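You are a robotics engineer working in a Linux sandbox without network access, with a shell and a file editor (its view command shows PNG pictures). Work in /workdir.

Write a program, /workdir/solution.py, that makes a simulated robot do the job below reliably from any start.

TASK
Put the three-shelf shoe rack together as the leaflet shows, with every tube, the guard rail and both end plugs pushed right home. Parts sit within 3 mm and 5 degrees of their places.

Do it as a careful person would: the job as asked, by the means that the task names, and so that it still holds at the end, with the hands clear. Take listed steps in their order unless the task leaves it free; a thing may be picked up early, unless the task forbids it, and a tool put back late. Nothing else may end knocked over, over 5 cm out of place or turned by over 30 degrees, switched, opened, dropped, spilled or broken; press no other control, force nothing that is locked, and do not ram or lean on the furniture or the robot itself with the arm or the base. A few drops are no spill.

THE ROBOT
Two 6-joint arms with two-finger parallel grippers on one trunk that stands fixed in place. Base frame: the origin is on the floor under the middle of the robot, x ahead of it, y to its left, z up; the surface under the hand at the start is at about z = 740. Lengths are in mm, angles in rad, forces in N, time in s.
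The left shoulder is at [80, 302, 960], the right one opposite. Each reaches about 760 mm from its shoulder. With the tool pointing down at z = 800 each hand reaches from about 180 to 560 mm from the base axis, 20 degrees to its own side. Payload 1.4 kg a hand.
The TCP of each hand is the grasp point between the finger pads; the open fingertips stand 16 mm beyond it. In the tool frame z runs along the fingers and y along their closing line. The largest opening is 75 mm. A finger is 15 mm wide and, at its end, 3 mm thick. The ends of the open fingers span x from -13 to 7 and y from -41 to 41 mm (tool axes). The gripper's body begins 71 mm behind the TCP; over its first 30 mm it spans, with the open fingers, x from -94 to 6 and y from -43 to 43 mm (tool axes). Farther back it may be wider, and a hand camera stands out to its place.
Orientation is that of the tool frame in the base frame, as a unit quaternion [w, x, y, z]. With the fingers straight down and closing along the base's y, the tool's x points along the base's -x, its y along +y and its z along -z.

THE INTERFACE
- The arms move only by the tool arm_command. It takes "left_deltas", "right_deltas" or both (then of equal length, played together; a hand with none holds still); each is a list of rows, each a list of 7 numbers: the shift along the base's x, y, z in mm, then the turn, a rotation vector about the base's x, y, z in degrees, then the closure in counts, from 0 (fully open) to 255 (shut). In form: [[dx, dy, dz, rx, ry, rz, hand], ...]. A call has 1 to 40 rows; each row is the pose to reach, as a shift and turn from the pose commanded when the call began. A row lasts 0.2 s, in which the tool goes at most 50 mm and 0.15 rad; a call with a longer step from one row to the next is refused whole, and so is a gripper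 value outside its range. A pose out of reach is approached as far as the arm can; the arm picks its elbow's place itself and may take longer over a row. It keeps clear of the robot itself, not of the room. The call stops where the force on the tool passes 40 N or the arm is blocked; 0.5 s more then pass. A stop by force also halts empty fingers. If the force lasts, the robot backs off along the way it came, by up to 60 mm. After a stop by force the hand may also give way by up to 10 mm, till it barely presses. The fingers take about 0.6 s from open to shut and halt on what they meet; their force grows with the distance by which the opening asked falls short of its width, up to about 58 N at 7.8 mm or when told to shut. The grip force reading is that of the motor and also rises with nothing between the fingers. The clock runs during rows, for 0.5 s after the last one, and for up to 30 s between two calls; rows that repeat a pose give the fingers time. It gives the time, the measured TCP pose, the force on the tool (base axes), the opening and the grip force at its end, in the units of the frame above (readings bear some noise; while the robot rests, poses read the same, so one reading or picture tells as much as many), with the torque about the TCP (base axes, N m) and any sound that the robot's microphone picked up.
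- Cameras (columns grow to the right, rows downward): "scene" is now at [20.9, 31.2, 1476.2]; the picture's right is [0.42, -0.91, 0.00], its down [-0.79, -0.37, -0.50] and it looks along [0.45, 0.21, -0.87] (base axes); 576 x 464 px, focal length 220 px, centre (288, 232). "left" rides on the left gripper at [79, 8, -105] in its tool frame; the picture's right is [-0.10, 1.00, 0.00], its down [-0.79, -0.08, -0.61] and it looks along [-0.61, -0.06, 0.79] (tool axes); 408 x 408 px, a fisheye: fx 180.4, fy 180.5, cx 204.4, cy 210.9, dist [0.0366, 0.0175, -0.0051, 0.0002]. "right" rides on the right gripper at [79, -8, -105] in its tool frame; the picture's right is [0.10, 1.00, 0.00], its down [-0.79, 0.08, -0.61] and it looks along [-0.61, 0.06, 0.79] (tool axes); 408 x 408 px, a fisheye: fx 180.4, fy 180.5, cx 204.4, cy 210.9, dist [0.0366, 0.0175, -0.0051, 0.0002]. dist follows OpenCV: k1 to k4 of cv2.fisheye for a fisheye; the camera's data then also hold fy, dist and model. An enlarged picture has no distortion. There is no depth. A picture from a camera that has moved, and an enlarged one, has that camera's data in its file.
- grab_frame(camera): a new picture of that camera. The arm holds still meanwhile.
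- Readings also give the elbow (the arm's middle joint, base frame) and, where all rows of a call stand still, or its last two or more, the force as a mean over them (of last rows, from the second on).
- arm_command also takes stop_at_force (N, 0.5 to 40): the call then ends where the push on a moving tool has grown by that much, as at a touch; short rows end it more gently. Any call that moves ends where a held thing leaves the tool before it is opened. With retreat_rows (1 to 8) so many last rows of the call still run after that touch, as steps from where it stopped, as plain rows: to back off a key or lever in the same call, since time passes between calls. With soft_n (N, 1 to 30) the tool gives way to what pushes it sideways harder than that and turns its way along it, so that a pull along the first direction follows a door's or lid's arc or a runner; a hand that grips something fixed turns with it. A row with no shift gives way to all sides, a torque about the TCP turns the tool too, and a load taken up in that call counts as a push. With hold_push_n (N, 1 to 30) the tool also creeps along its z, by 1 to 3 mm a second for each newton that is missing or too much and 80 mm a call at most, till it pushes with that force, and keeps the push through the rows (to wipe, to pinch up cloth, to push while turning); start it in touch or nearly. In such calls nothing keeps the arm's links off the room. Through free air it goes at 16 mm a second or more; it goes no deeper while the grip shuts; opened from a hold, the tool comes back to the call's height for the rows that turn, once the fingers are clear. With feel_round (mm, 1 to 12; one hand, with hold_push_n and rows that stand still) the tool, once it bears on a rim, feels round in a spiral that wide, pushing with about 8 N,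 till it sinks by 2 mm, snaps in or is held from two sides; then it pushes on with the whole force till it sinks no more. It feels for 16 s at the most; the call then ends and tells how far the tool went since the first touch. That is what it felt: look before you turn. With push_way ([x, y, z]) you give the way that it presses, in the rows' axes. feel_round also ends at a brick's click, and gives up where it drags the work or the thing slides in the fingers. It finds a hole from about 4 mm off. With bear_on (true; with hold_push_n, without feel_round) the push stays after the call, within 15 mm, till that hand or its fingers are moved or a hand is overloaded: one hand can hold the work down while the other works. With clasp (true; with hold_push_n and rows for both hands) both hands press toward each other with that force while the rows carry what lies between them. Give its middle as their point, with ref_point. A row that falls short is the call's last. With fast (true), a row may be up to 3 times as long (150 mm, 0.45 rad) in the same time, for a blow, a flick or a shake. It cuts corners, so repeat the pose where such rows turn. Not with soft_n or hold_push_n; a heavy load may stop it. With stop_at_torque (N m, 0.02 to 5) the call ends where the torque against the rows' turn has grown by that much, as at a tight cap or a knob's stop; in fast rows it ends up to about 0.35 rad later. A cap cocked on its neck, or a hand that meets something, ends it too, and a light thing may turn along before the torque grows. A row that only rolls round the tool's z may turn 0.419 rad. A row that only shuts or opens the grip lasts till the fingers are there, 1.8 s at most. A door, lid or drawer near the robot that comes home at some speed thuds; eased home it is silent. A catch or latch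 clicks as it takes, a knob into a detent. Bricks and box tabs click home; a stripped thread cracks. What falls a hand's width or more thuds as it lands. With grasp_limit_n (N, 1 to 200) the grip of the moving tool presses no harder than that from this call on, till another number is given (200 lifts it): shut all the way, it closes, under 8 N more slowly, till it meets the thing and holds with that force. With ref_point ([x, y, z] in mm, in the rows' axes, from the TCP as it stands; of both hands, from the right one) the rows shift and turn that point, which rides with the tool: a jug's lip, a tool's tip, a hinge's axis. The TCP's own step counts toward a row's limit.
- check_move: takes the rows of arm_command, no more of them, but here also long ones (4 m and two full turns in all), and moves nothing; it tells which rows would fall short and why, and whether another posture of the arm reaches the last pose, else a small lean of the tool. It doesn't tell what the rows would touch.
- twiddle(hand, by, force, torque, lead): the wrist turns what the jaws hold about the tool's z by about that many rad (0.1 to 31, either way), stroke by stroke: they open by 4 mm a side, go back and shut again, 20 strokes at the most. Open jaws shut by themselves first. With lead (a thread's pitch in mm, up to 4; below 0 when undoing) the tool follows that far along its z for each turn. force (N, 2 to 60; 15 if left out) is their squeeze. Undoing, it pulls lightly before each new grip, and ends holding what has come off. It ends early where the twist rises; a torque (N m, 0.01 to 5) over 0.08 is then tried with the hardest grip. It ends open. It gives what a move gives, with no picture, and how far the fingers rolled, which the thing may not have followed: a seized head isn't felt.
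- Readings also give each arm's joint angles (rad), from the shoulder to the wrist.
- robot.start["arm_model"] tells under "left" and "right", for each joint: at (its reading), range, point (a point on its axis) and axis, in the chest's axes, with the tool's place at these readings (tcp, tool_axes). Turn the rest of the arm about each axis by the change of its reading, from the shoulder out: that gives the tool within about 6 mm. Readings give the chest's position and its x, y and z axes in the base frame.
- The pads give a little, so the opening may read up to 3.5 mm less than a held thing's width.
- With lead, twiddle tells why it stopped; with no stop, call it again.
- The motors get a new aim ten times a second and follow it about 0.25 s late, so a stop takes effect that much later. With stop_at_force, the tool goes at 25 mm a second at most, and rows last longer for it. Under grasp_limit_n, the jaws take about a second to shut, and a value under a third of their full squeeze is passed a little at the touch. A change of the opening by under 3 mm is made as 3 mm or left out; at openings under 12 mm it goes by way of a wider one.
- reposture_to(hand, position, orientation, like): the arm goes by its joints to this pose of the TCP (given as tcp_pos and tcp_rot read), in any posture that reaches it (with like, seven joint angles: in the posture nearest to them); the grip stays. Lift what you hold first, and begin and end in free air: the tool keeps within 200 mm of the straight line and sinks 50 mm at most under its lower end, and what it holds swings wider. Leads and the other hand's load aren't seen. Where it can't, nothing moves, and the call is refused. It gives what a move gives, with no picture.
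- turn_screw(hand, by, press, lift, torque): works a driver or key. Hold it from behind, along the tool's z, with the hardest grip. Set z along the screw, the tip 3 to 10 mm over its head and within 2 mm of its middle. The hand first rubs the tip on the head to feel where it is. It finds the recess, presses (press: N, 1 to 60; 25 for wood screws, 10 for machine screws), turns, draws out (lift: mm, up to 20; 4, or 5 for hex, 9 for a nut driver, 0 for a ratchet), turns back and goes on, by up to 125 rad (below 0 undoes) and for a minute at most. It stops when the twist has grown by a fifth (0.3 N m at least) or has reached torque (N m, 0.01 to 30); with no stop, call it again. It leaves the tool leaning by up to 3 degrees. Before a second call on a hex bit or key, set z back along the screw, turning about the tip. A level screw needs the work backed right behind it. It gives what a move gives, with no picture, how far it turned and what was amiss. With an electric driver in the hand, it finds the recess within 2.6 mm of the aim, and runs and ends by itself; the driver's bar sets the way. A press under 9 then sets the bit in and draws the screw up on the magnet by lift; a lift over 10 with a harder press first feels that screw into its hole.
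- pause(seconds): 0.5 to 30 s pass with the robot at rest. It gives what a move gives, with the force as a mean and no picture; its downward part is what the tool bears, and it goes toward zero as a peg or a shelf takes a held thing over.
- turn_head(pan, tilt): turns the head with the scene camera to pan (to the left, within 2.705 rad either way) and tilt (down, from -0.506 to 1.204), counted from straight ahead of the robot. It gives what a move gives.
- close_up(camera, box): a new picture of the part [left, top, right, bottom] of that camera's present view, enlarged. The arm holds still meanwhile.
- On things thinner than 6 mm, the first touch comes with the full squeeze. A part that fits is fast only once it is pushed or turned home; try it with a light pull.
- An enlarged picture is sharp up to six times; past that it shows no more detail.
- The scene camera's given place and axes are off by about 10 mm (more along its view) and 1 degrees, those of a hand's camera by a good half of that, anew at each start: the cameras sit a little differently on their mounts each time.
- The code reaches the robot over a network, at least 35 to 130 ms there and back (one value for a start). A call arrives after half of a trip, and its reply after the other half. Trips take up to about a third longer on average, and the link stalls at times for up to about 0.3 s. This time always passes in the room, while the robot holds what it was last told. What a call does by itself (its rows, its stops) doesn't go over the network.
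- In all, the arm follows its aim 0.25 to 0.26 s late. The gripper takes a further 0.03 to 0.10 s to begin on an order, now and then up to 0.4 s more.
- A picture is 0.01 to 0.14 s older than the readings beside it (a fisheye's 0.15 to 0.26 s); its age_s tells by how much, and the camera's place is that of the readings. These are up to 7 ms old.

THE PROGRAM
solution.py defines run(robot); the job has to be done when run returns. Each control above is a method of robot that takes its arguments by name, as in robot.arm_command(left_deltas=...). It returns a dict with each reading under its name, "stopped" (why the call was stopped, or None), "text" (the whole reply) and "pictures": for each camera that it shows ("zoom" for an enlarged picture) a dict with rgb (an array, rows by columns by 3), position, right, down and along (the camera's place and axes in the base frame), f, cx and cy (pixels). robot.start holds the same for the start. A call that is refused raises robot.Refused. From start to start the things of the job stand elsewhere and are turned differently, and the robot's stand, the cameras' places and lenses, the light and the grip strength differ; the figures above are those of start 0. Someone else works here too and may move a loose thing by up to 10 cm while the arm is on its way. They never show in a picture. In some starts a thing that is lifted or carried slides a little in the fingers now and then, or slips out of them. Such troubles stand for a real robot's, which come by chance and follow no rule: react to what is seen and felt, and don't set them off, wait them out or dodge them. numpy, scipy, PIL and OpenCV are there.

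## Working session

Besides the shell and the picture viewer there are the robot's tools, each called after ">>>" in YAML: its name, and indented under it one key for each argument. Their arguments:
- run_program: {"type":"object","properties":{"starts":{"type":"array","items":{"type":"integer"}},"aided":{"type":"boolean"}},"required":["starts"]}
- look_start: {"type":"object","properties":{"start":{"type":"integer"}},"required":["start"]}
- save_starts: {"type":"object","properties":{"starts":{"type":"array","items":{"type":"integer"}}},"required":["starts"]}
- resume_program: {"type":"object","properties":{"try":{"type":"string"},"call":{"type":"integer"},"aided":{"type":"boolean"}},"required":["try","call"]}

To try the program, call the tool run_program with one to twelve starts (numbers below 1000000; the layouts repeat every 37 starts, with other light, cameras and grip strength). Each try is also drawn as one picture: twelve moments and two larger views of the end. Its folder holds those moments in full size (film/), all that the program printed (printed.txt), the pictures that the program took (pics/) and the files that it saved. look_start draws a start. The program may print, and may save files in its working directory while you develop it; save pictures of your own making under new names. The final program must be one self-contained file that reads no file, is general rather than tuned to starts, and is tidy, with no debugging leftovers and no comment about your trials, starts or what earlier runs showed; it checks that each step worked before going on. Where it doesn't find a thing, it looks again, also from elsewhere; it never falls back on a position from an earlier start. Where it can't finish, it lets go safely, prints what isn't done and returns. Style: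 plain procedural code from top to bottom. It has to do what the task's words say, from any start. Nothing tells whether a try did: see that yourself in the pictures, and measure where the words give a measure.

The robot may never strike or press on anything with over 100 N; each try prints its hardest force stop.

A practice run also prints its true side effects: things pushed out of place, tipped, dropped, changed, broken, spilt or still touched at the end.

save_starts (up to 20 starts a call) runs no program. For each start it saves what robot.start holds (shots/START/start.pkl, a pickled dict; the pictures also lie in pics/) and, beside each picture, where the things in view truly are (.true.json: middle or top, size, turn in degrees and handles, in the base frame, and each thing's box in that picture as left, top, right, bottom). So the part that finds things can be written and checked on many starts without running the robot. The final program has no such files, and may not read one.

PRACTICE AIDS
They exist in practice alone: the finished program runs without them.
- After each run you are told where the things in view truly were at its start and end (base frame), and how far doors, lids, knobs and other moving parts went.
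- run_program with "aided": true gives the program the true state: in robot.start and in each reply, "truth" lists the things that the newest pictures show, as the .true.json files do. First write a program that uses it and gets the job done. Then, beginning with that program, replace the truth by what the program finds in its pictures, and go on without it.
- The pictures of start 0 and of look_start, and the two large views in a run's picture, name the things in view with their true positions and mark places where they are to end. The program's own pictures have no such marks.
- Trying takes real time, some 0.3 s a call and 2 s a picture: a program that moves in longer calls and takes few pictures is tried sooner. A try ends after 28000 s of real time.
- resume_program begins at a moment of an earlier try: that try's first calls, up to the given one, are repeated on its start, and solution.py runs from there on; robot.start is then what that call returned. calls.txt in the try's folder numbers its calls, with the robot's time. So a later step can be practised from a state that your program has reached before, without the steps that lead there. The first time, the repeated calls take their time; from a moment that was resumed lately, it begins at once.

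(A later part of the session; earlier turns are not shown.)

```bash
cd /workdir; sed -n 441,900p src/steps.py
```

```text
    T, skip = S['panels'][n], named('panel')
    picture = close_view('scene', put(T, [NEAR_SLEEVE, FAR_SLEEVE, NEAR_SLEEVE + SLEEVE_DOWN]), 20)
    belief = dict(T=T, cov=spread([2, 2, 0.5], [4, 0.1, 1]))
    seen = [see_mouth(belief, picture, sleeve, SLEEVE_MOUTH, skip) for sleeve in (NEAR_SLEEVE, FAR_SLEEVE)]
    see_sides(belief, picture, NEAR_SLEEVE - 12 * UP, NEAR_SLEEVE - 100 * UP, SLEEVE_RADIUS, list(S['boxes']))
    told('standing', belief, T)  # DEV
    return belief['T'] if all(seen) else None


def plan_panel(seat):
    """Which panel to take, and the tool's pose in its frame, for a panel that is to sit at `seat`.
    The outer panels go first: only the inner ones allow the flat grip that the upper level needs."""
    hover = shift(z=TUBE_LENGTH - SOCKET_DEPTH + PANEL_HOVER) @ seat
    rows = np.array([T[0, 3] for T in S['panels']])
    wanted = rows.min() if len(rows) == 3 else rows.max()

    def rate(option, least):
        n, G = option
        T = S['panels'][n]
        placing = ease('left', [hover @ G, seat @ G, seat @ G @ shift(z=-45)], 26, skip=named('post'), least=least)
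        return min(placing, ease('left', [T @ G, shift(z=38) @ T @ G], 26, skip=named('panel'), least=least)) if placing > least else -9

    grips = [(abs(pitch - 45) / 300 + depth / 400 - yaw / 100, tool(NEAR_SLEEVE - depth * UP, yaw, pitch) @ shift(z=yaw / 4))
             for pitch in range(20, 70, 5) for depth in (13, 35, 50, 62) for yaw in (0, -6, -11, -15)]
    best, worth = easiest([(cost + abs(wanted - T[0, 3]) / 80, (n, G)) for n, T in enumerate(S['panels']) for cost, G in grips], rate, -0.5)
    if best is None:
        raise Failed('no panel can be brought to the rack')
    note('plan panel', best[0], np.degrees(np.arcsin(-best[1][2, 2])), np.degrees(np.arctan2(best[1][1, 2], best[1][0, 2])), best[1][:3, 3], worth)  # DEV
    return best


def see_panel_over(near, level):
    """Measure the held panel against the top of the near tube."""
    T, skip = held_at('left'), named('post')
    close = close_view('left', [near, put(T, NEAR_SLEEVE - 60 * UP)], 14)
    whole = close_view('scene', put(T, [NEAR_SLEEVE - 30 * UP, FAR_SLEEVE, NEAR_SLEEVE + SLEEVE_DOWN, FAR_SLEEVE + SLEEVE_DOWN]), 25)
    sight_mouth('left', close, near, TUBE_MOUTH)
    belief = held_belief('left', [2.5, 2, 2.5], [1, 1.5, 1])
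    T = belief['T']  # DEV
    see_sides(belief, close, NEAR_SLEEVE - 115 * UP, NEAR_SLEEVE - 60 * UP, SLEEVE_RADIUS, skip)
    see_end(belief, close, NEAR_SLEEVE + SLEEVE_DOWN, -UP, SLEEVE_RADIUS, skip)
    add_arm_doubt(belief, 'left')
    seen = see_mouth(belief, whole, FAR_SLEEVE, SLEEVE_MOUTH, skip)
    for sleeve in (NEAR_SLEEVE, FAR_SLEEVE):
        see_sides(belief, whole, sleeve - 115 * UP, sleeve - 12 * UP, SLEEVE_RADIUS, skip)
    see_end(belief, whole, NEAR_SLEEVE + SLEEVE_DOWN, -UP, SLEEVE_RADIUS, skip)
    told('panel', belief, T, NEAR_SLEEVE + SLEEVE_DOWN, FAR_SLEEVE + SLEEVE_DOWN)  # DEV
    seen_held('left', belief['T'])
    return seen


def slide_panel_on(level, near, far):
    """Thread the held panel's sleeves over two tubes, the near one first. Says whether it went down."""
    level_pose = panel_between(near, far)
    tilted = about(near, level_pose[:3, 1] * -0.03) @ level_pose
    for _ in range(3):
        see_panel_over(near, level)
        tip = put(S['left']['held']['pose'], NEAR_SLEEVE + SLEEVE_DOWN)
        line('left', tool_for('left', shift(z=6) @ tilted), 8)
        e = settle('left', tool_for('left', shift(z=4) @ tilted), tip, within=(0.6, 2))
        note('panel above', e, put(held_at('left'), FAR_SLEEVE + SLEEVE_DOWN) - far)  # DEV
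        for depth, pose in ((6, tilted), (25, level_pose)):
            line('left', tool_for('left', shift(z=-depth) @ pose), 3, touch=True)
            note('panel down', depth, put(held_at('left'), NEAR_SLEEVE + SLEEVE_DOWN) - near, put(held_at('left'), FAR_SLEEVE + SLEEVE_DOWN) - far)  # DEV
        close_view('scene', put(held_at('left'), [NEAR_SLEEVE, FAR_SLEEVE, NEAR_SLEEVE + SLEEVE_DOWN, FAR_SLEEVE + SLEEVE_DOWN]), 25)  # DEV
        if put(held_at('left'), [NEAR_SLEEVE + SLEEVE_DOWN, FAR_SLEEVE + SLEEVE_DOWN])[:, 2].max() < near[2] - 15:
            return True
        line('left', tool_for('left', shift(z=PANEL_HOVER) @ level_pose), 8)
    return False


def place_panel(level, end):
    park('left')
    see_rack()
    ks = end_sockets(level, end)
    near, far = see_posts(level, ks)
    seat = panel_between(*[socket(level, k) for k in ks])
    n, G = plan_panel(seat)
    T = see_standing_panel(n)
    if T is None or not grip('left', T @ G, 26, 38, SLEEVE_WIDTH, lambda: rod_is_there(T @ shift(*NEAR_SLEEVE), SLEEVE_RADIUS, named('panel'))):
        look_at_board()
        map_things()
        return False
    S['left']['held'] = load(inv(where('left')) @ T, *PANEL_LOAD)
    del S['panels'][n]
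    map_things()
    line('left', shift(z=35) @ T @ G, 10)
    rise('left', 115, 25)
    travel('left', tool_for('left', shift(z=PANEL_HOVER) @ panel_between(near, far)))
    if not slide_panel_on(level, near, far):
        raise Failed('a panel does not go over its tubes')
    line('left', tool_for('left', shift(z=-3) @ seat), 15, touch=True)
    note('panel seated', put(held_at('left'), [NEAR_SLEEVE + SLEEVE_DOWN, FAR_SLEEVE + SLEEVE_DOWN]) - [socket(level, k) for k in ks])  # DEV
    let_go('left', 26)
    S['walls'].append((level, end))
    map_things()
    back_off('left')
    return True


def place_panels(level):
    for end in ends_from_right(level):
        for _ in range(3):
            if place_panel(level, end):
                break


# ---------------------------------------------------------------- the upper shelves

def see_loose_shelf(n):
    """Bring a loose shelf's pose up to date. Says how far it has moved."""
    old = S['loose'][n]
    new = find_shelf_near(old)
    S['loose'][n] = new
    map_things()
    return np.linalg.norm(put(new, SOCKETS) - put(old, SOCKETS), axis=1).max()


def see_held_shelf(hand, rough=False):
    T = see_shelf(held_at(hand), spread(12, 3), rough)
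    if T is None and not rough:
        return see_held_shelf(hand, True)
    if T is not None:
        note('held shelf', twist(inv(held_at(hand)) @ T) * [1, 1, 1, 57.3, 57.3, 57.3])  # DEV
        seen_held(hand, T)
    return T is not None


def shelf_seat(level):
    return shift(z=PITCH) @ S['rack'][level - 1]


def corner_misses(T, target):
    return put(T, SOCKETS) - put(target, SOCKETS)


def lift_shelf(hand, G):
    """Take the next loose shelf by an end bar and lift it off the table."""
    T = S['loose'][0]
    if not grip(hand, T @ G, 28, 40, BAR_WIDTH, lambda: see_loose_shelf(0) < 3):
        return False
    S[hand]['held'] = load(inv(where(hand)) @ T, *SHELF_LOAD)
    S['last shelf'] = S['loose'].pop(0)
    map_things()
    line(hand, tool_for(hand, shift(z=3) @ T), 2)
    line(hand, tool_for(hand, shift(z=60) @ T), 12)
    see_held_shelf(hand, True)
    return True


def fetch_shelf(grips, rate_placing):
    """Lift the next loose shelf with the right hand and pass it to the left one, on the same end bar."""
    T, side = S['loose'][0], np.sign(S['rack'][0][0, 1])
    picks = [(abs(pitch - 80) / 300, bar_grip(end, side, 78, pitch)) for end in (-1, 1) for pitch in (75, 80, 85)]
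    giving, worth = easiest(picks, lambda G, least: ease('right', [T @ G, shift(z=120) @ T @ G], 28, skip=[('loose', 0)], least=least), -0.2)
    if giving is None:
        raise Failed('neither hand can take the shelf')
    taking, w2 = easiest([(cost, G) for cost, G in grips if G[0, 3] * giving[0, 3] > 0 and side * G[1, 3] <= -60], rate_placing)
    note('fetch', twist(giving), worth, twist(taking), np.degrees(np.arcsin(-taking[2, 2])), w2)  # DEV
    approach = shift(y=-10 * side, z=35) @ taking
    meeting = meeting_place('right', giving, taking, SHELF_LOAD, 28, approach)
    return lift_shelf('right', giving) and hand_over('right', meeting, taking, 28, approach, BAR_WIDTH, see_held_shelf)


def lower_shelf(level):
    """Set the held shelf on the four tubes below it. Says whether every corner went down."""
    seat = shelf_seat(level)
    above = shift(z=SOCKET_DEPTH + 6) @ seat
    for _ in range(3):
        for _ in range(5):
            see_held_shelf('left')
            misses = corner_misses(held_at('left'), above)
            note('shelf misses', misses.T.ravel())  # DEV
            if np.abs(misses[:, :2]).max() < 1.5 and np.abs(misses[:, 2]).max() < 3:
                break
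            line('left', tool_for('left', above), min(8, 0.5 + np.abs(misses).max() / 3))
        line('left', tool_for('left', shift(z=8) @ seat), 2.5, touch=True)
        see_held_shelf('left'); note('shelf half', corner_misses(held_at('left'), seat).T.ravel())  # DEV
        S['left']['held']['weight'] = 0
        line('left', tool_for('left', shift(z=-6) @ seat), 2.5, touch=True)
        see_held_shelf('left')
        misses = corner_misses(held_at('left'), seat)
        note('shelf down', misses.T.ravel())  # DEV
        if misses[:, 2].max() < 10:
            return True
        line('left', tool_for('left', shift(z=15) @ above), 4)
    return False


def place_shelf(level):
    park('left')
    see_rack()
    see_loose_shelf(0)
    T, seat = S['loose'][0], shelf_seat(level)
    hover = shift(z=SOCKET_DEPTH + 30) @ seat
    grips = [(abs(along + 30) / 400 + abs(pitch - 40) / 300, bar_grip(end, np.sign(seat[0, 1]), along, pitch)) for end in (-1, 1)
             for along in range(-70, 40, 10) for pitch in range(15, 66, 5)]

    def rate_placing(G, least):
        return ease('left', [hover @ G, seat @ G], 28, least=least)

    def rate_direct(G, least):
        return min(rate_placing(G, least), ease('left', [T @ G, shift(z=60) @ T @ G], 28, skip=[('loose', 0), 'table'], least=least))

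    G, worth = easiest(grips, rate_direct, -0.3)
    if G is not None: note('shelf grip', twist(G), np.degrees(np.arcsin(-G[2, 2])), worth)  # DEV
    if not (fetch_shelf(grips, rate_placing) if G is None else lift_shelf('left', G)):
        return False
    travel('left', tool_for('left', hover), 22)
    if not lower_shelf(level):
        raise Failed('a shelf does not go onto its tubes')
    let_go('left', 28)
    S['rack'].append(seat)
    map_things()
    line('left', shift(z=35) @ where('left') @ shift(z=-20), 12)
    T = see_shelf(seat, spread(10, 2))
    note('shelf sits', corner_misses(T, seat).T.ravel())  # DEV
    return True


# ---------------------------------------------------------------- the guard rail

RAIL_LOAD = 0.6, np.array([0, 0, -10.0]), np.insert(np.vstack([np.linspace([-200, 0, 0], [200, 0, 0], 21),
                                                                grid(-HALF_LENGTH, HALF_LENGTH, -70, -10, 15).reshape(5, -1, 3)[:, [0, -1]].reshape(-1, 3)[:, [0, 2, 1]]]), 3, 8, axis=1)
RAIL_TIPS = np.array([[-HALF_LENGTH, 0, -RAIL_HEIGHT], [HALF_LENGTH, 0, -RAIL_HEIGHT]])


def see_rail(belief, lowest, skip):
    """Work the rail's bar, and its legs down to `lowest` under it, into a belief. Gives the picture of each leg that was seen."""
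    pictures = [None, None]
    for n in (1, 0):
        tip, top = RAIL_TIPS[n], RAIL_TIPS[n] * [1, 1, 0]
        picture = close_view('scene', put(belief['T'], [top, tip - 15 * UP, 0.5 * top]), 25)
        see_sides(belief, picture, 0.45 * top, 0.85 * top, TUBE_RADIUS, skip)
        if see_sides(belief, picture, top - 30 * UP, top - (lowest - 2) * UP, TUBE_RADIUS, skip):
            pictures[n] = picture
            if lowest == RAIL_HEIGHT:
                see_end(belief, picture, tip, -UP, TUBE_RADIUS, skip, plain=True)
    return pictures


def see_held_rail(hand, lowest=RAIL_HEIGHT):
    belief = held_belief(hand, 2.5, 1.5)
    T = belief['T']  # DEV
    pictures = see_rail(belief, lowest, named('rack'))
    told('held rail', belief, T, *RAIL_TIPS)  # DEV
    seen_held(hand, belief['T'])
    return pictures


def far_sockets():
    return np.array([socket(2, end_sockets(2, end)[1]) for end in ends_from_right(2)])


def rail_seat(mouths):
    return flat(*mouths.mean(0) + (RAIL_HEIGHT - SOCKET_DEPTH) * UP, np.arctan2(*(mouths[1] - mouths[0])[1::-1]))


def insert_rail():
    mouths, taken = far_sockets(), S['left']['held']
    for _ in range(4):
        for _ in range(5):
            S['left']['held'] = taken
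            for mouth, picture in zip(mouths, see_held_rail('left')):
                seen, score = find_ring(picture, picture['from'], mouth, 5, *SOCKET_MOUTH[:3]) if picture else (mouth, 0)
                note('  mouth', seen - mouth, score)  # DEV
                mouth[:] = seen if score > SOCKET_MOUTH[3] else mouth
            seat = rail_seat(mouths)
            above = shift(z=SOCKET_DEPTH + 8) @ seat
            misses = put(held_at('left'), RAIL_TIPS) - put(above, RAIL_TIPS)
            note('rail misses', misses.ravel())  # DEV
            if np.abs(misses[:, :2]).max() < 1.5 and np.abs(misses[:, 2]).max() < 3.5:
                break
            line('left', tool_for('left', above), min(8, 0.5 + np.abs(misses).max() / 3))
        line('left', tool_for('left', shift(z=4) @ seat), 2.5, touch=True)
        depths = (mouths - put(held_at('left'), RAIL_TIPS))[:, 2]
        note('rail half', (put(held_at('left'), RAIL_TIPS) - mouths).ravel())  # DEV
        if depths.min() > 3:
            line('left', tool_for('left', shift(z=-8) @ seat), 4, touch=True)
            press('left', -5 * UP, hold=2)
            note('rail down', (put(held_at('left'), RAIL_TIPS) - mouths).ravel())  # DEV
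            return True
        line('left', tool_for('left', shift(z=6) @ above), 5)
    return False


def place_rail():
    for hand in ('left', 'right'):
        park(hand)
    see_rack()
    belief = dict(T=S['rail'], cov=spread([12, 3, 1], [1.5, 0.1, 1]))
    see_rail(belief, RAIL_HEIGHT - 20, ['rail'])
    told('rail stands', belief, S['rail'])  # DEV
    T = S['rail'] = belief['T']
    map_things()
    seat = rail_seat(far_sockets())
    hover = shift(z=SOCKET_DEPTH + 16) @ seat
    grips = [(abs(pitch - 10) / 300 + beyond / 100, tool(np.zeros(3), -90, pitch, 90) @ shift(z=-beyond)) for pitch in (0, 5, 10, 15) for beyond in (0, 5)]
    taking, worth = easiest(grips, lambda G, least: ease('left', [hover @ G, seat @ G], 26, least=least))
    picks = [(along / 600 + abs(pitch - 60) / 300, tool([-along, 0, 0], 0, pitch)) for along in range(110, 171, 15) for pitch in range(40, 91, 10)]
    giving, w2 = easiest(picks, lambda G, least: ease('right', [T @ G, shift(z=100) @ T @ G], 26, skip=['rail'], least=least))
    note('rail grips', twist(taking), worth, giving[:3, 3], np.degrees(np.arcsin(-giving[2, 2])), w2)  # DEV
    approach = taking @ shift(z=-45)
    meeting = meeting_place('right', giving, taking, RAIL_LOAD, 26, approach)
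    if not grip('right', T @ giving, 26, 40, TUBE_WIDTH):
        return False
    S['right']['held'] = load(inv(where('right')) @ T, *RAIL_LOAD)
    S['rail'] = None
    map_things()
    line('right', tool_for('right', shift(z=35) @ T), 8)
    rise('right', 70, 20)
    hand_over('right', meeting, taking, 26, approach, TUBE_WIDTH, see_held_rail)
    travel('left', tool_for('left', hover), 25)
    if not insert_rail():
        raise Failed('the rail does not go into its sockets')
    line('left', shift(z=0.5) @ where('left'), 5, touch=True)
    let_go('left', 26)
    S['rail'] = seat
    map_things()
    back_off('left')
    return True


# ---------------------------------------------------------------- the plugs

PLUG_LOAD = 0.05, np.zeros(3), np.array([[0, 0, -8, 8.0], [0, 0, -20, 5]])
PLUG_TIP = np.array([0, 0, -PLUG_LENGTH])
PLUG_STEM = PLUG_LENGTH - PLUG_HEAD
PLUG_WIDTH = (12.5, 15.6)
FINGER_CORNER = np.array([7.0, 0, 16])


def corner_at(point, heading, pitch):
    """Tool pose with the fingers' lowest corner at a point."""
    return tool(point, heading, pitch) @ shift(*-FINGER_CORNER)


def plan_plug(T, mouth):
    """Tool poses that grip the plug at T by its head and that seat it in the socket at `mouth`."""
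    out, view = bearing('left', mouth), np.degrees(np.arctan2(*(mouth - S['scene'][:3, 3])[1::-1]))
    plans = {}

    def rate(pitch, least):
        picks = [(abs(yaw) / 400, corner_at(T[:3, 3] - (PLUG_HEAD - 2) * UP, bearing('left', T[:3, 3]) + yaw, pitch)) for yaw in range(-75, 76, 15)]
        pick, picking = easiest(picks, lambda G, least: ease('left', [G, shift(z=30) @ G], 28, skip=['board'], least=least), least)
        places = [(abs(yaw) / 300 + max(0, 30 - abs(out + yaw - view)) / 100, corner_at(mouth + 2 * UP, out + yaw, pitch)) for yaw in range(-48, 49, 12)]
        place, placing = easiest(places, lambda G, least: ease('left', [G, shift(z=PLUG_STEM + 14) @ G], 28, skip=named('rack'), least=least), least)
        plans[pitch] = pick, place
        return -9 if pick is None or place is None else min(picking, placing)

    pitch, worth = easiest([(abs(pitch - 48) / 300, pitch) for pitch in range(33, 76, 3)], rate, -0.3)
    if pitch is None:
        raise Failed('no plug can be brought to a socket')
    note('plan plug', pitch, worth, [round(np.degrees(np.arctan2(G[1, 2], G[0, 2]))) for G in plans[pitch]])  # DEV
    return plans[pitch]


def see_standing_plug(T):
    belief = dict(T=T, cov=spread([2.5, 2.5, 0.01], 0.01))
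    seen = see_plug(belief, close_view('scene', [T[:3, 3]], 25), list(S['boxes']))
    told('plug', belief, T)  # DEV
    return belief['T'] if seen else None


def plug_is_there(T):
    """Check a standing plug with the hand's camera, and let the arm learn from it."""
    picture = close_view('left', put(T, [[0, 0, 0], PLUG_TIP]), 16)
    belief = dict(T=T, cov=spread(2.2, 0.01))
    there = see_plug(belief, picture, ['board'])
    if there:
        learn_point('left', picture, put(T, -PLUG_HEAD * UP), put(belief['T'], -PLUG_HEAD * UP))
    told('there', belief, T)  # DEV
    return there


def see_plug_over(mouth):
    T, skip = held_at('left'), named('rack')
    near = close_view('left', [mouth - 3 * UP, T[:3, 3]], 14)
    far = close_view('scene', [mouth, T[:3, 3]], 20)
    sight_mouth('left', near, mouth, SOCKET_MOUTH)
    belief = held_belief('left', [1.5, 1, 1.5], [0.5, 3, 0.5])
    T = belief['T']  # DEV
    see_sides(belief, near, PLUG_TIP + 2 * UP, PLUG_TIP + 10 * UP, TUBE_RADIUS, skip)
    see_end(belief, near, -PLUG_HEAD * UP, -UP, PLUG_RADIUS, skip)
    told('held plug', belief, T, PLUG_TIP)  # DEV
    seen_held('left', belief['T'])


def insert_plug(mouth):
    for offset in ((0, 0), (0, 0), (3, 0), (-3, 0), (0, 3), (0, -3)):
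        see_plug_over(mouth)
        tip = put(S['left']['held']['pose'], PLUG_TIP)
        at_mouth = shift(*mouth + [*offset, 0] - put(where('left'), tip)) @ where('left')
        line('left', shift(z=7) @ at_mouth, 5)
        e = settle('left', shift(z=5) @ at_mouth, tip)
        line('left', shift(z=-PLUG_STEM - 4) @ at_mouth, 3, touch=True)
        depth = mouth[2] - put(where('left'), tip)[2]
        note('insert', e, put(where('left'), tip) - mouth)  # DEV
        close_view('left', [mouth], 25); trt('plug', mouth)  # DEV
        if depth > 4:
            return True
        line('left', shift(z=14) @ at_mouth, 6)
    return False


def place_plug(end):
    park('left')
    see_rack()
    mouth = socket(2, end_sockets(2, end)[0])
    T = see_standing_plug(S['plugs'][0])
    G, place = plan_plug(T, mouth)
    if not grip('left', G, 28, 30, PLUG_WIDTH, lambda: plug_is_there(T)):
        return False
    close_view('left', [T[:3, 3]], 25); note('gap', S['left']['gap'])  # DEV
    S['left']['held'] = load(inv(where('left')) @ T, *PLUG_LOAD)
    del S['plugs'][0]
    line('left', shift(z=30) @ where('left'), 8)
    travel('left', shift(z=PLUG_STEM + 14) @ place)
    if not insert_plug(mouth):
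        raise Failed('a plug does not go into its socket')
    line('left', shift(z=0.5) @ where('left'), 5, touch=True)
    let_go('left', 28)
    line('left', shift(z=22) @ place, 8)
    close_view('left', [mouth], 25); trt('plug', mouth)  # DEV
    fingers('left', 0)
    for f in (5, 10, 20):  # DEV
        line('left', shift(z=PLUG_HEAD - 4) @ place, 4, touch=True)
        press('left', -f * UP, FINGER_CORNER); state('pressed')
        line('left', shift(z=30) @ place, 8)
        close_view('left', [mouth], 25); trt('plug', mouth)  # DEV
    return True


def place_plugs():
    S['plugs'] = find_plugs(board_pictures(), S['board'], 2)
    for end in ends_from_right(2):
        place_plug(end)
```

```bash
cd /workdir; cat src/see.py src/shelves.py
```

```text
# ---------------------------------------------------------------- cameras

def camera_pose(picture):
    axes = np.c_[picture['right'], picture['down'], picture['along']]
    return rigid(Rotation.from_matrix(axes).as_matrix(), picture['position'])


def eye(name):
    """Camera-from-table transform, as well as it is known now."""
    return inv(S['scene'] if name == 'scene' else camera_of(name))


def pixels(picture, v):
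    """Where points in the camera's frame show in a picture."""
    v = np.asarray(v, float)
    if picture.get('model') == 'fisheye':
        r = np.hypot(v[..., 0], v[..., 1]) + 1e-9
        angle = np.arctan2(r, v[..., 2])
        scale = angle * np.polyval([*picture['dist'][::-1], 1], np.minimum(angle, 1.6) ** 2) / r
    else:
        scale = 1 / np.maximum(v[..., 2], 1e-3)
    return np.stack([picture['f'] * scale * v[..., 0] + picture['cx'],
                     picture.get('fy', picture['f']) * scale * v[..., 1] + picture['cy']], -1)


def rays(picture, u):
    x = (u[..., 0] - picture['cx']) / picture['f']
    y = (u[..., 1] - picture['cy']) / picture.get('fy', picture['f'])
    r = np.hypot(x, y) + 1e-9
    if picture.get('model') == 'fisheye':
        t = np.linspace(0, 1.6, 400)
        angle = np.interp(r, t * np.polyval([*picture['dist'][::-1], 1], t ** 2), t)
    else:
        angle = np.arctan(r)
    return np.stack([x / r * np.sin(angle), y / r * np.sin(angle), np.cos(angle)], -1)


def on_plane(picture, T, u):
    """Where pixels meet the xy plane of T (camera-from-plane), in T's coordinates."""
    X = inv(T)
    d = rays(picture, u) @ X[:3, :3].T
    t = -X[2, 3] / np.where(np.abs(d[..., 2]) < 1e-9, 1e-9, d[..., 2])
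    return X[:3, 3] + d * np.where(t > 0, t, 1e6)[..., None]


def sample(picture, v):
    """Colours at a 2-D array of points in the camera's frame, and which are in view."""
    u = np.clip(pixels(picture, v) - 0.5, -1e4, 1e4).astype(np.float32)
    height, width = picture['rgb'].shape[:2]
    inside = (u[..., 0] > 1) & (u[..., 0] < width - 2) & (u[..., 1] > 1) & (u[..., 1] < height - 2)
    colours = cv2.remap(picture['rgb'].astype(np.float32), u[..., 0], u[..., 1], cv2.INTER_CUBIC,
                        borderMode=cv2.BORDER_REPLICATE)
    return colours.clip(0, 255), inside


def grid(x0, x1, y0, y1, spacing, z=0.0):
    x, y = np.meshgrid(np.arange(x0, x1 + 1e-6, spacing), np.arange(y0, y1 + 1e-6, spacing))
    return np.stack([x, y, np.full_like(x, z)], -1)


def whole_view(name):
    picture = call('grab_frame', camera=name)['pictures'][name]
    picture['from'] = eye(name) if 'scene' in S else None
    return picture


def close_view(name, points, margin=8.0):
    """Enlarged picture round some points of the table frame, or None if they are out of view."""
    lens = S['lenses'][name]
    size = np.array(lens['rgb'].shape[1::-1])
    v = put(eye(name), np.reshape(points, (-1, 3)))
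    v = v[v[:, 2] > 0.42 * np.linalg.norm(v, axis=1)]
    u = pixels(lens, v)
    u = u[(u > 0).all(1) & (u < size).all(1)]
    if not len(u):
        return None
    pad = margin * lens['f'] / (v[:, 2] if name == 'scene' else np.linalg.norm(v, axis=1)).min()
    middle, half = (u.min(0) + u.max(0)) / 2, np.maximum(np.ptp(u, axis=0) / 2 + pad, 14)
    border = 0 if name == 'scene' else 7
    low, high = np.maximum(middle - half, border), np.minimum(middle + half, size - border)
    picture = call('close_up', camera=name, box=[int(round(b)) for b in (*low, *high)])['pictures']['zoom']
    picture['eye'], picture['from'] = name, eye(name)
    return picture


def peak(score):
    """Sub-pixel place of the best score, and that score; -1 if it lies on the border."""
    j, i = np.unravel_index(np.argmax(score), score.shape)
    if not (0 < j < score.shape[0] - 1 and 0 < i < score.shape[1] - 1):
        return np.array([i, j], float), -1.0
    w = score[j - 1:j + 2, i - 1:i + 2].astype(float)
    slope = np.array([w[1, 2] - w[1, 0], w[2, 1] - w[0, 1]]) / 2
    mixed = (w[2, 2] + w[0, 0] - w[0, 2] - w[2, 0]) / 4
    bend = np.array([[w[1, 2] + w[1, 0] - 2 * w[1, 1], mixed], [mixed, w[2, 1] + w[0, 1] - 2 * w[1, 1]]])
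    return np.array([i, j]) + np.clip(-np.linalg.solve(bend - 1e-9 * np.eye(2), slope), -1, 1), score[j, i]


def ring_scores(picture, T, centre, reach, radius, wall, spacing, outer=0.6):
    """How well a rim round a dark bore fits at every place near `centre` in the xy plane of T."""
    k = int(round(reach / spacing))
    n = k + int((radius + wall) / spacing) + 2
    colours, inside = sample(picture, put(T, grid(-n, n, -n, n, 1) * spacing + centre))
    light = np.log(colours.max(2) + 15)

    def at(r, angle):
        M = np.float32([[1, 0, n - k + r * np.cos(angle) / spacing], [0, 1, n - k + r * np.sin(angle) / spacing]])
        return cv2.warpAffine(light, M, (2 * k + 1, 2 * k + 1), flags=cv2.INTER_LINEAR | cv2.WARP_INVERSE_MAP)
    score = 0
    for angle in np.arange(24) * np.pi / 12:
        rim = at(radius, angle)
        score = score + np.tanh((rim - at(radius - wall, angle)) / 0.25)
        score = score + outer * np.tanh((rim - at(radius + wall, angle)) / 0.25)
    return score / 24 / (1 + outer) * inside[n - k:n + k + 1, n - k:n + k + 1]


def find_ring(picture, T, centre, reach, radius=6.8, wall=1.9, outer=0.6):
    centre = np.array(centre, float)
    for reach, spacing in ((reach, 0.5), (1.5, 0.25)):
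        scores, k = ring_scores(picture, T, centre, reach, radius, wall, spacing, outer), round(reach / spacing)
        tops = np.argwhere((scores == cv2.dilate(scores, np.ones((3, 3), np.uint8)))[1:-1, 1:-1]) + 1
        if not len(tops):
            return centre, -1.0
        j, i = max(tops, key=lambda u: scores[tuple(u)] - 0.12 * ((u - k) ** 2).sum() / k ** 2)
        u, score = peak(scores[j - 1:j + 2, i - 1:i + 2])
        centre[:2] += (u - 1 + [i, j] - k) * spacing
    return centre, score


# ---------------------------------------------------------------- prints

def learn_print(pictures, T, half_x, half_y, spacing=0.6):
    """Flat copy of a printed face (table-from-face T), from pictures that show it."""
    total, weight = 0, 1e-6
    for picture in pictures:
        colours, inside = sample(picture, put(eye(picture['eye']) @ T, grid(-half_x, half_x, -half_y, half_y, spacing)))
        share = np.minimum(cv2.distanceTransform(inside.astype(np.uint8), cv2.DIST_L2, 3), 40)[..., None]
        total, weight = total + colours * share, weight + share
    return dict(rgb=(total / weight).astype(np.float32), half=np.array([half_x, half_y]), spacing=spacing)


def detail(image, size):
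    image = np.sqrt(image.astype(np.float32).clip(0))
    return cv2.GaussianBlur(image, (0, 0), 0.8) - cv2.GaussianBlur(image, (0, 0), size)


def match_print(picture, T, copy, reach, half=11, shrink=1):
    """Points of a print (camera-from-face T) and the pixels where they are truly seen."""
    height, width = np.array(picture['rgb'].shape[:2]) // shrink
    image = cv2.resize(picture['rgb'][:height * shrink, :width * shrink], (width, height), interpolation=cv2.INTER_AREA)
    fine = (grid(0, 2 * width - 1, 0, 2 * height - 1, 1)[..., :2] + 0.5) * shrink / 2
    place = on_plane(picture, T, fine)[..., :2]
    inside = (np.abs(place) < copy['half']).all(2)
    nothing = np.zeros((0, 3)), np.zeros((0, 2))
    if inside.sum() < 2000:
        return nothing
    place = ((place + copy['half']) / copy['spacing']).clip(-1e4, 1e4).astype(np.float32)
    footprint = np.median(np.minimum(*[np.linalg.norm(np.gradient(place, axis=a), axis=2)[inside] for a in (0, 1)]))
    source = cv2.GaussianBlur(copy['rgb'], (0, 0), max(0.3, 0.5 * footprint))
    model = cv2.remap(source, place[..., 0], place[..., 1], cv2.INTER_LINEAR, borderMode=cv2.BORDER_REPLICATE)
    model = detail(cv2.resize(model, (width, height), interpolation=cv2.INTER_AREA), 0.6 * half)
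    image = cv2.copyMakeBorder(detail(image, 0.6 * half), reach, reach, reach, reach, cv2.BORDER_CONSTANT)
    usable = cv2.erode(inside[::2, ::2].astype(np.uint8), np.ones((2 * half + 1,) * 2, np.uint8), borderValue=0)
    stride = max(2 * half // 3, int(np.sqrt(usable.sum() / 120)))
    expected, seen = [], []
    for j, i in np.argwhere(usable[::stride, ::stride]) * stride:
        patch = model[j - half:j + half + 1, i - half:i + half + 1]
        weak, strong = np.linalg.eigvalsh(np.cov(np.diff(patch, axis=1)[1:].ravel(), np.diff(patch, axis=0)[:, 1:].ravel()))
        if weak < max(0.004, 0.06 * strong):
            continue
        window = image[j - half:j + half + 1 + 2 * reach, i - half:i + half + 1 + 2 * reach]
        u, score = peak(cv2.matchTemplate(window, patch, cv2.TM_CCOEFF_NORMED))
        if score > 0.62:
            expected.append([i, j])
            seen.append(u - reach + [i, j])
    if not seen:
        return nothing
    return on_plane(picture, T, (np.array(expected) + 0.5) * shrink), (np.array(seen) + 0.5) * shrink


def agreeing(picture, T, points, seen, within):
    """The matches that are displaced alike, so that stray ones are left out."""
    if len(points) < 4:
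        return points[:0], seen[:0]
    moved = seen - pixels(picture, put(T, points))
    apart = np.linalg.norm(seen[:, None] - seen, axis=2)
    alike = np.linalg.norm(moved[:, None] - moved, axis=2) < within + 0.07 * apart
    keep = alike[alike.sum(1).argmax()]
    return points[keep], seen[keep]


def fit(misses, prior, tolerance):
    """Small pose change that brings the misses (pixels) to zero, its information, and the misses left."""
    weight = np.linalg.cholesky(np.linalg.inv(prior)).T
    x = np.zeros(6)
    scales = np.array([0.1, 0.1, 0.1, 3e-4, 3e-4, 3e-4])
    for wide in (8, 4, 2, 1, 1, 1):
        r = misses(x)
        J = np.array([misses(x + d) - r for d in np.diag(scales)]).T / scales
        w = 1 / (tolerance ** 2 + (r / wide) ** 2)
        information = J.T @ (J * w[:, None])
        x = x - np.linalg.solve(information + weight.T @ weight, J.T @ (w * r) + weight.T @ weight @ x)
    return x, information, misses(x)


def spread(mm, degrees):
    return np.diag(np.r_[np.broadcast_to(mm, 3), np.radians(np.broadcast_to(degrees, 3))] ** 2)


def face_points(T, copy):
    return put(T, grid(-copy['half'][0], copy['half'][0], -copy['half'][1], copy['half'][1], 15).reshape(-1, 3))


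def track_print(pictures, T, copy, prior, rough=False):
    """Pose of a printed face near T, and the number of patches that bear it out."""
    count = 0
    for reach, shrink, tolerance in ((14, 3, 2.0), (6, 2, 1.0), (3, 1, 0.35))[0 if rough else 1:]:
        found = []
        for picture in pictures:
            C = eye(picture['eye'])
            points, seen = match_print(picture, C @ T, copy, reach, 11 if shrink == 1 else 8, shrink)
            found.append((picture, C, *agreeing(picture, C @ T, points, seen, 2.5 * shrink)))
        if sum(len(f[2]) for f in found) < 6:
            count = 0
            continue
        x, _, left = fit(lambda x: np.concatenate([(pixels(p, put(C @ T @ nudge(x), points)) - seen).ravel()
                                                   for p, C, points, seen in found]), prior, tolerance)
        T = T @ nudge(x)
        count = int((np.linalg.norm(left.reshape(-1, 2), axis=1) < 2 * tolerance).sum())
    return T, count


def learn_point(hand, picture, point, seen):
    """Teach the arm that its camera shows a known point of the table frame where it had placed `seen`."""
    C, pixel = picture['from'], pixels(picture, put(picture['from'], seen))
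    x, information, _ = fit(lambda x: pixels(picture, put(inv(nudge(x)) @ C, point)) - pixel, spread(30, 0.01), 0.25 * picture['f'] / put(C, point)[2])
    learn_arm(hand, inv(C) @ nudge(x), np.linalg.inv(information + np.linalg.inv(spread(100, 30))))
    picture['from'] = eye(hand)


def locate_hand(hand, faces, rough=False):
    """Find the hand's camera against shelf prints at known places and teach that to the arm."""
    copy, C = S['print'], eye(hand)
    H = camera_slopes(hand)
    prior = 4 * H @ S[hand]['cov'] @ H.T + spread(1.0, 0.15)
    start = C

    def improve(pairs, reach, shrink, tolerance):
        found = []
        for picture, T in pairs:
            points, seen = match_print(picture, C @ T, copy, reach, 11 if reach < 5 else 8, shrink)
            points, seen = agreeing(picture, C @ T, points, seen, 2.5 * shrink)
            found.append((picture, put(T, points), seen))
        if sum(len(f[1]) for f in found) < 8:
            return C, None, 0
        x, information, left = fit(lambda x: np.concatenate([(pixels(p, put(inv(nudge(x)) @ start, points)) - seen).ravel()
                                                             for p, points, seen in found]), prior, tolerance)
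        good = int((np.linalg.norm(left.reshape(-1, 2), axis=1) < 2 * tolerance).sum())
        return inv(nudge(x)) @ start, information, good

    if rough:
        picture = whole_view(hand)
        for reach, tolerance in ((24, 2.0), (6, 0.7)):
            C, _, good = improve([(picture, T) for T in faces], reach, 1, tolerance)
    pairs = []
    for T in faces:
        points = face_points(T, copy)
        v = put(C, points)
        points = points[v[:, 2] > 0.58 * np.linalg.norm(v, axis=1)]
        if len(points) > 40 and len(pairs) < 2:
            pairs.append((close_view(hand, points, 0), T))
    pairs = [pair for pair in pairs if pair[0] is not None]
    C, _, good = improve(pairs, 7, 2, 1.0)
    C, information, good = improve(pairs, 3, 1, 0.35)
    note('locate', hand, len(pairs), good, twist(start @ inv(C)) * [1, 1, 1, 57.3, 57.3, 57.3])  # DEV
    if good < 15:
        return False
    learn_arm(hand, inv(C), np.linalg.inv(information * 12 / good + np.linalg.inv(spread(30, 5))) + spread(0.1, 0.015))
    return True


# ---------------------------------------------------------------- the shelves
# A shelf's frame lies in the plane of its socket rims, with x along its length.

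RIM_Z = 778.0
HALF_LENGTH, HALF_WIDTH = 211.4, 114.1
SOCKETS = np.array([[a * HALF_LENGTH, b * HALF_WIDTH, 0.0] for a in (-1, 1) for b in (-1, 1)])
PRINT_FACE = shift(z=-5.1)
PRINT_HALF = (180.0, 95.0)


def table_map(picture, z, spacing):
    """The table as seen from above at height z; rows run along y, columns along x."""
    points = grid(60, 1000, -450, 1050, spacing, z)
    return sample(picture, put(eye('scene'), points))[0], points


def clear_shelf_guess(picture):
    """Rough pose of the shelf whose blue print shows best as a whole."""
    colours, points = table_map(picture, RIM_Z - 5, 3.0)
    r, g, b = np.moveaxis(colours + 5, 2, 0)
    printed = ((b > 1.45 * r) | (r > 1.9 * g) | (g > 2.2 * b)) & (colours.max(2) > 50)
    printed = cv2.morphologyEx(printed.astype(np.uint8), cv2.MORPH_CLOSE, np.ones((9, 9), np.uint8))
    guesses = []
    for outline in cv2.findContours(printed, cv2.RETR_EXTERNAL, cv2.CHAIN_APPROX_SIMPLE)[0]:
        (i, j), sides, angle = cv2.minAreaRect(outline)
        yaw = np.radians(angle + 90 * (sides[1] > sides[0]))
        miss = np.abs(3.0 * np.sort(sides) - [206, 370]).sum()
        guesses.append((miss, flat(*(points[0, 0, :2] + 3.0 * np.array([i, j])), RIM_Z, (yaw + np.pi / 2) % np.pi - np.pi / 2)))
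    return [T for miss, T in sorted(guesses, key=lambda guess: guess[0]) if miss < 70]


def shelf_by_sockets(T):
    """Exact pose of a shelf from its four socket rims, and the pictures used."""
    C, found, pictures = eye('scene'), [], []
    for end in (SOCKETS[:2], SOCKETS[2:]):
        picture = close_view('scene', put(T, np.r_[end, end * [-0.1, 1, 1]]), 25)
        pictures.append(picture)
        for socket in end:
            centre, score = find_ring(picture, C @ T, socket, 24)
            if score < 0.68:
                return None, pictures
            found.append((picture, socket, pixels(picture, put(C @ T, centre))))
    x, _, left = fit(lambda x: np.concatenate([pixels(p, put(C @ T @ nudge(x), socket)) - seen for p, socket, seen in found]),
                     spread(30, 3), 0.3)
    return (T @ nudge(x) if np.abs(left).max() < 1.0 else None), pictures


def search_print(picture, z, near=None, reach=160.0):
    """Rough poses of flat shelves at rim height z, best first, from a scene picture."""
    spacing = 4.0
    colours, points = table_map(picture, z - 5, spacing / 2)
    image = detail(cv2.resize(colours, None, fx=0.5, fy=0.5, interpolation=cv2.INTER_AREA), 8)
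    copy = S['print']
    small = cv2.GaussianBlur(copy['rgb'], (0, 0), 3)
    found = []
    for yaw in np.radians(np.arange(0, 360, 5)):
        if near is not None and np.cos(yaw - yaw_of(near)) < 0.6:
            continue
        local = put(inv(flat(0, 0, 0, yaw)), grid(-204, 204, -204, 204, spacing))[..., :2]
        mask = (np.abs(local) < copy['half'] - 4).all(2).astype(np.float32)
        u = ((local + copy['half']) / copy['spacing']).astype(np.float32)
        model = detail(cv2.remap(small, u[..., 0], u[..., 1], cv2.INTER_LINEAR, borderMode=cv2.BORDER_REFLECT), 8) * mask[..., None]
        energy = cv2.matchTemplate((image ** 2).sum(2), mask, cv2.TM_CCORR).clip(0)
        size = (model ** 2).sum()
        score = cv2.matchTemplate(image, model, cv2.TM_CCORR) / np.sqrt(size * (energy + 0.1 * size))
        for _ in range(3):
            j, i = np.unravel_index(score.argmax(), score.shape)
            centre = points[0, 0, :2] + 205 + spacing * np.array([i, j])
            if near is None or np.linalg.norm(centre - near[:2, 3]) < reach:
                found.append((score[j, i], flat(*centre, z, yaw)))
            score[max(j - 40, 0):j + 40, max(i - 40, 0):i + 40] = -1
    best = []
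    for score, T in sorted(found, key=lambda f: -f[0]):
        if score > 0.3 and all(np.linalg.norm(T[:2, 3] - B[:2, 3]) > 200 for B in best):
            note('search', round(score, 2), T[:2, 3], np.degrees(yaw_of(T)))  # DEV
            best.append(T)
    return best


def see_shelf(T, prior, rough=False):
    """Pose of a shelf near T from the scene camera, or None."""
    picture = close_view('scene', face_points(T @ PRINT_FACE, S['print']), 20 if rough else 5)
    if picture is None:
        return None
    face, count = track_print([picture], T @ PRINT_FACE, S['print'], prior, rough)
    note('see_shelf', count, twist(face @ inv(PRINT_FACE)) * [1, 1, 1, 57.3, 57.3, 57.3])  # DEV
    return face @ inv(PRINT_FACE) if count >= 14 else None


def levelled(T):
    return flat(*T[:2, 3], T[2, 3], yaw_of(T))


def survey_shelves():
    """Learn the print from a shelf in clear view, find all three, and level the table frame on them."""
    picture = whole_view('scene')
    for guess in clear_shelf_guess(picture):
        first, pictures = shelf_by_sockets(guess)
        if first is not None:
            break
    else:
        return None
    S['print'] = learn_print(pictures, first @ PRINT_FACE, *PRINT_HALF)
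    shelves = [see_shelf(T, spread(25, 3), True) for T in search_print(picture, first[2, 3])[:3]]
    if len(shelves) < 3 or any(T is None for T in shelves):
        return None
    corners = np.vstack([put(T, SOCKETS * 0.7) for T in shelves])
    normal = np.linalg.svd(corners - corners.mean(0))[2][2]
    level = about(S['scene'][:3, 3], np.cross(normal * np.sign(normal[2]), UP))
    level = shift(z=RIM_Z - put(level, corners)[:, 2].mean()) @ level
    S['scene'] = level @ S['scene']
    note('level', put(level, corners)[:, 2] - RIM_Z)  # DEV
    return sorted((see_shelf_on(levelled(level @ T), RIM_Z) for T in shelves), key=lambda T: T[1, 3])


def see_shelf_on(T, z, rough=False):
    """Pose of a shelf that is known to lie level with its rims at height z."""
    return see_shelf(flat(*T[:2, 3], z, yaw_of(T)), spread([20, 20, 0.01], [0.001, 0.001, 4]), rough)
```

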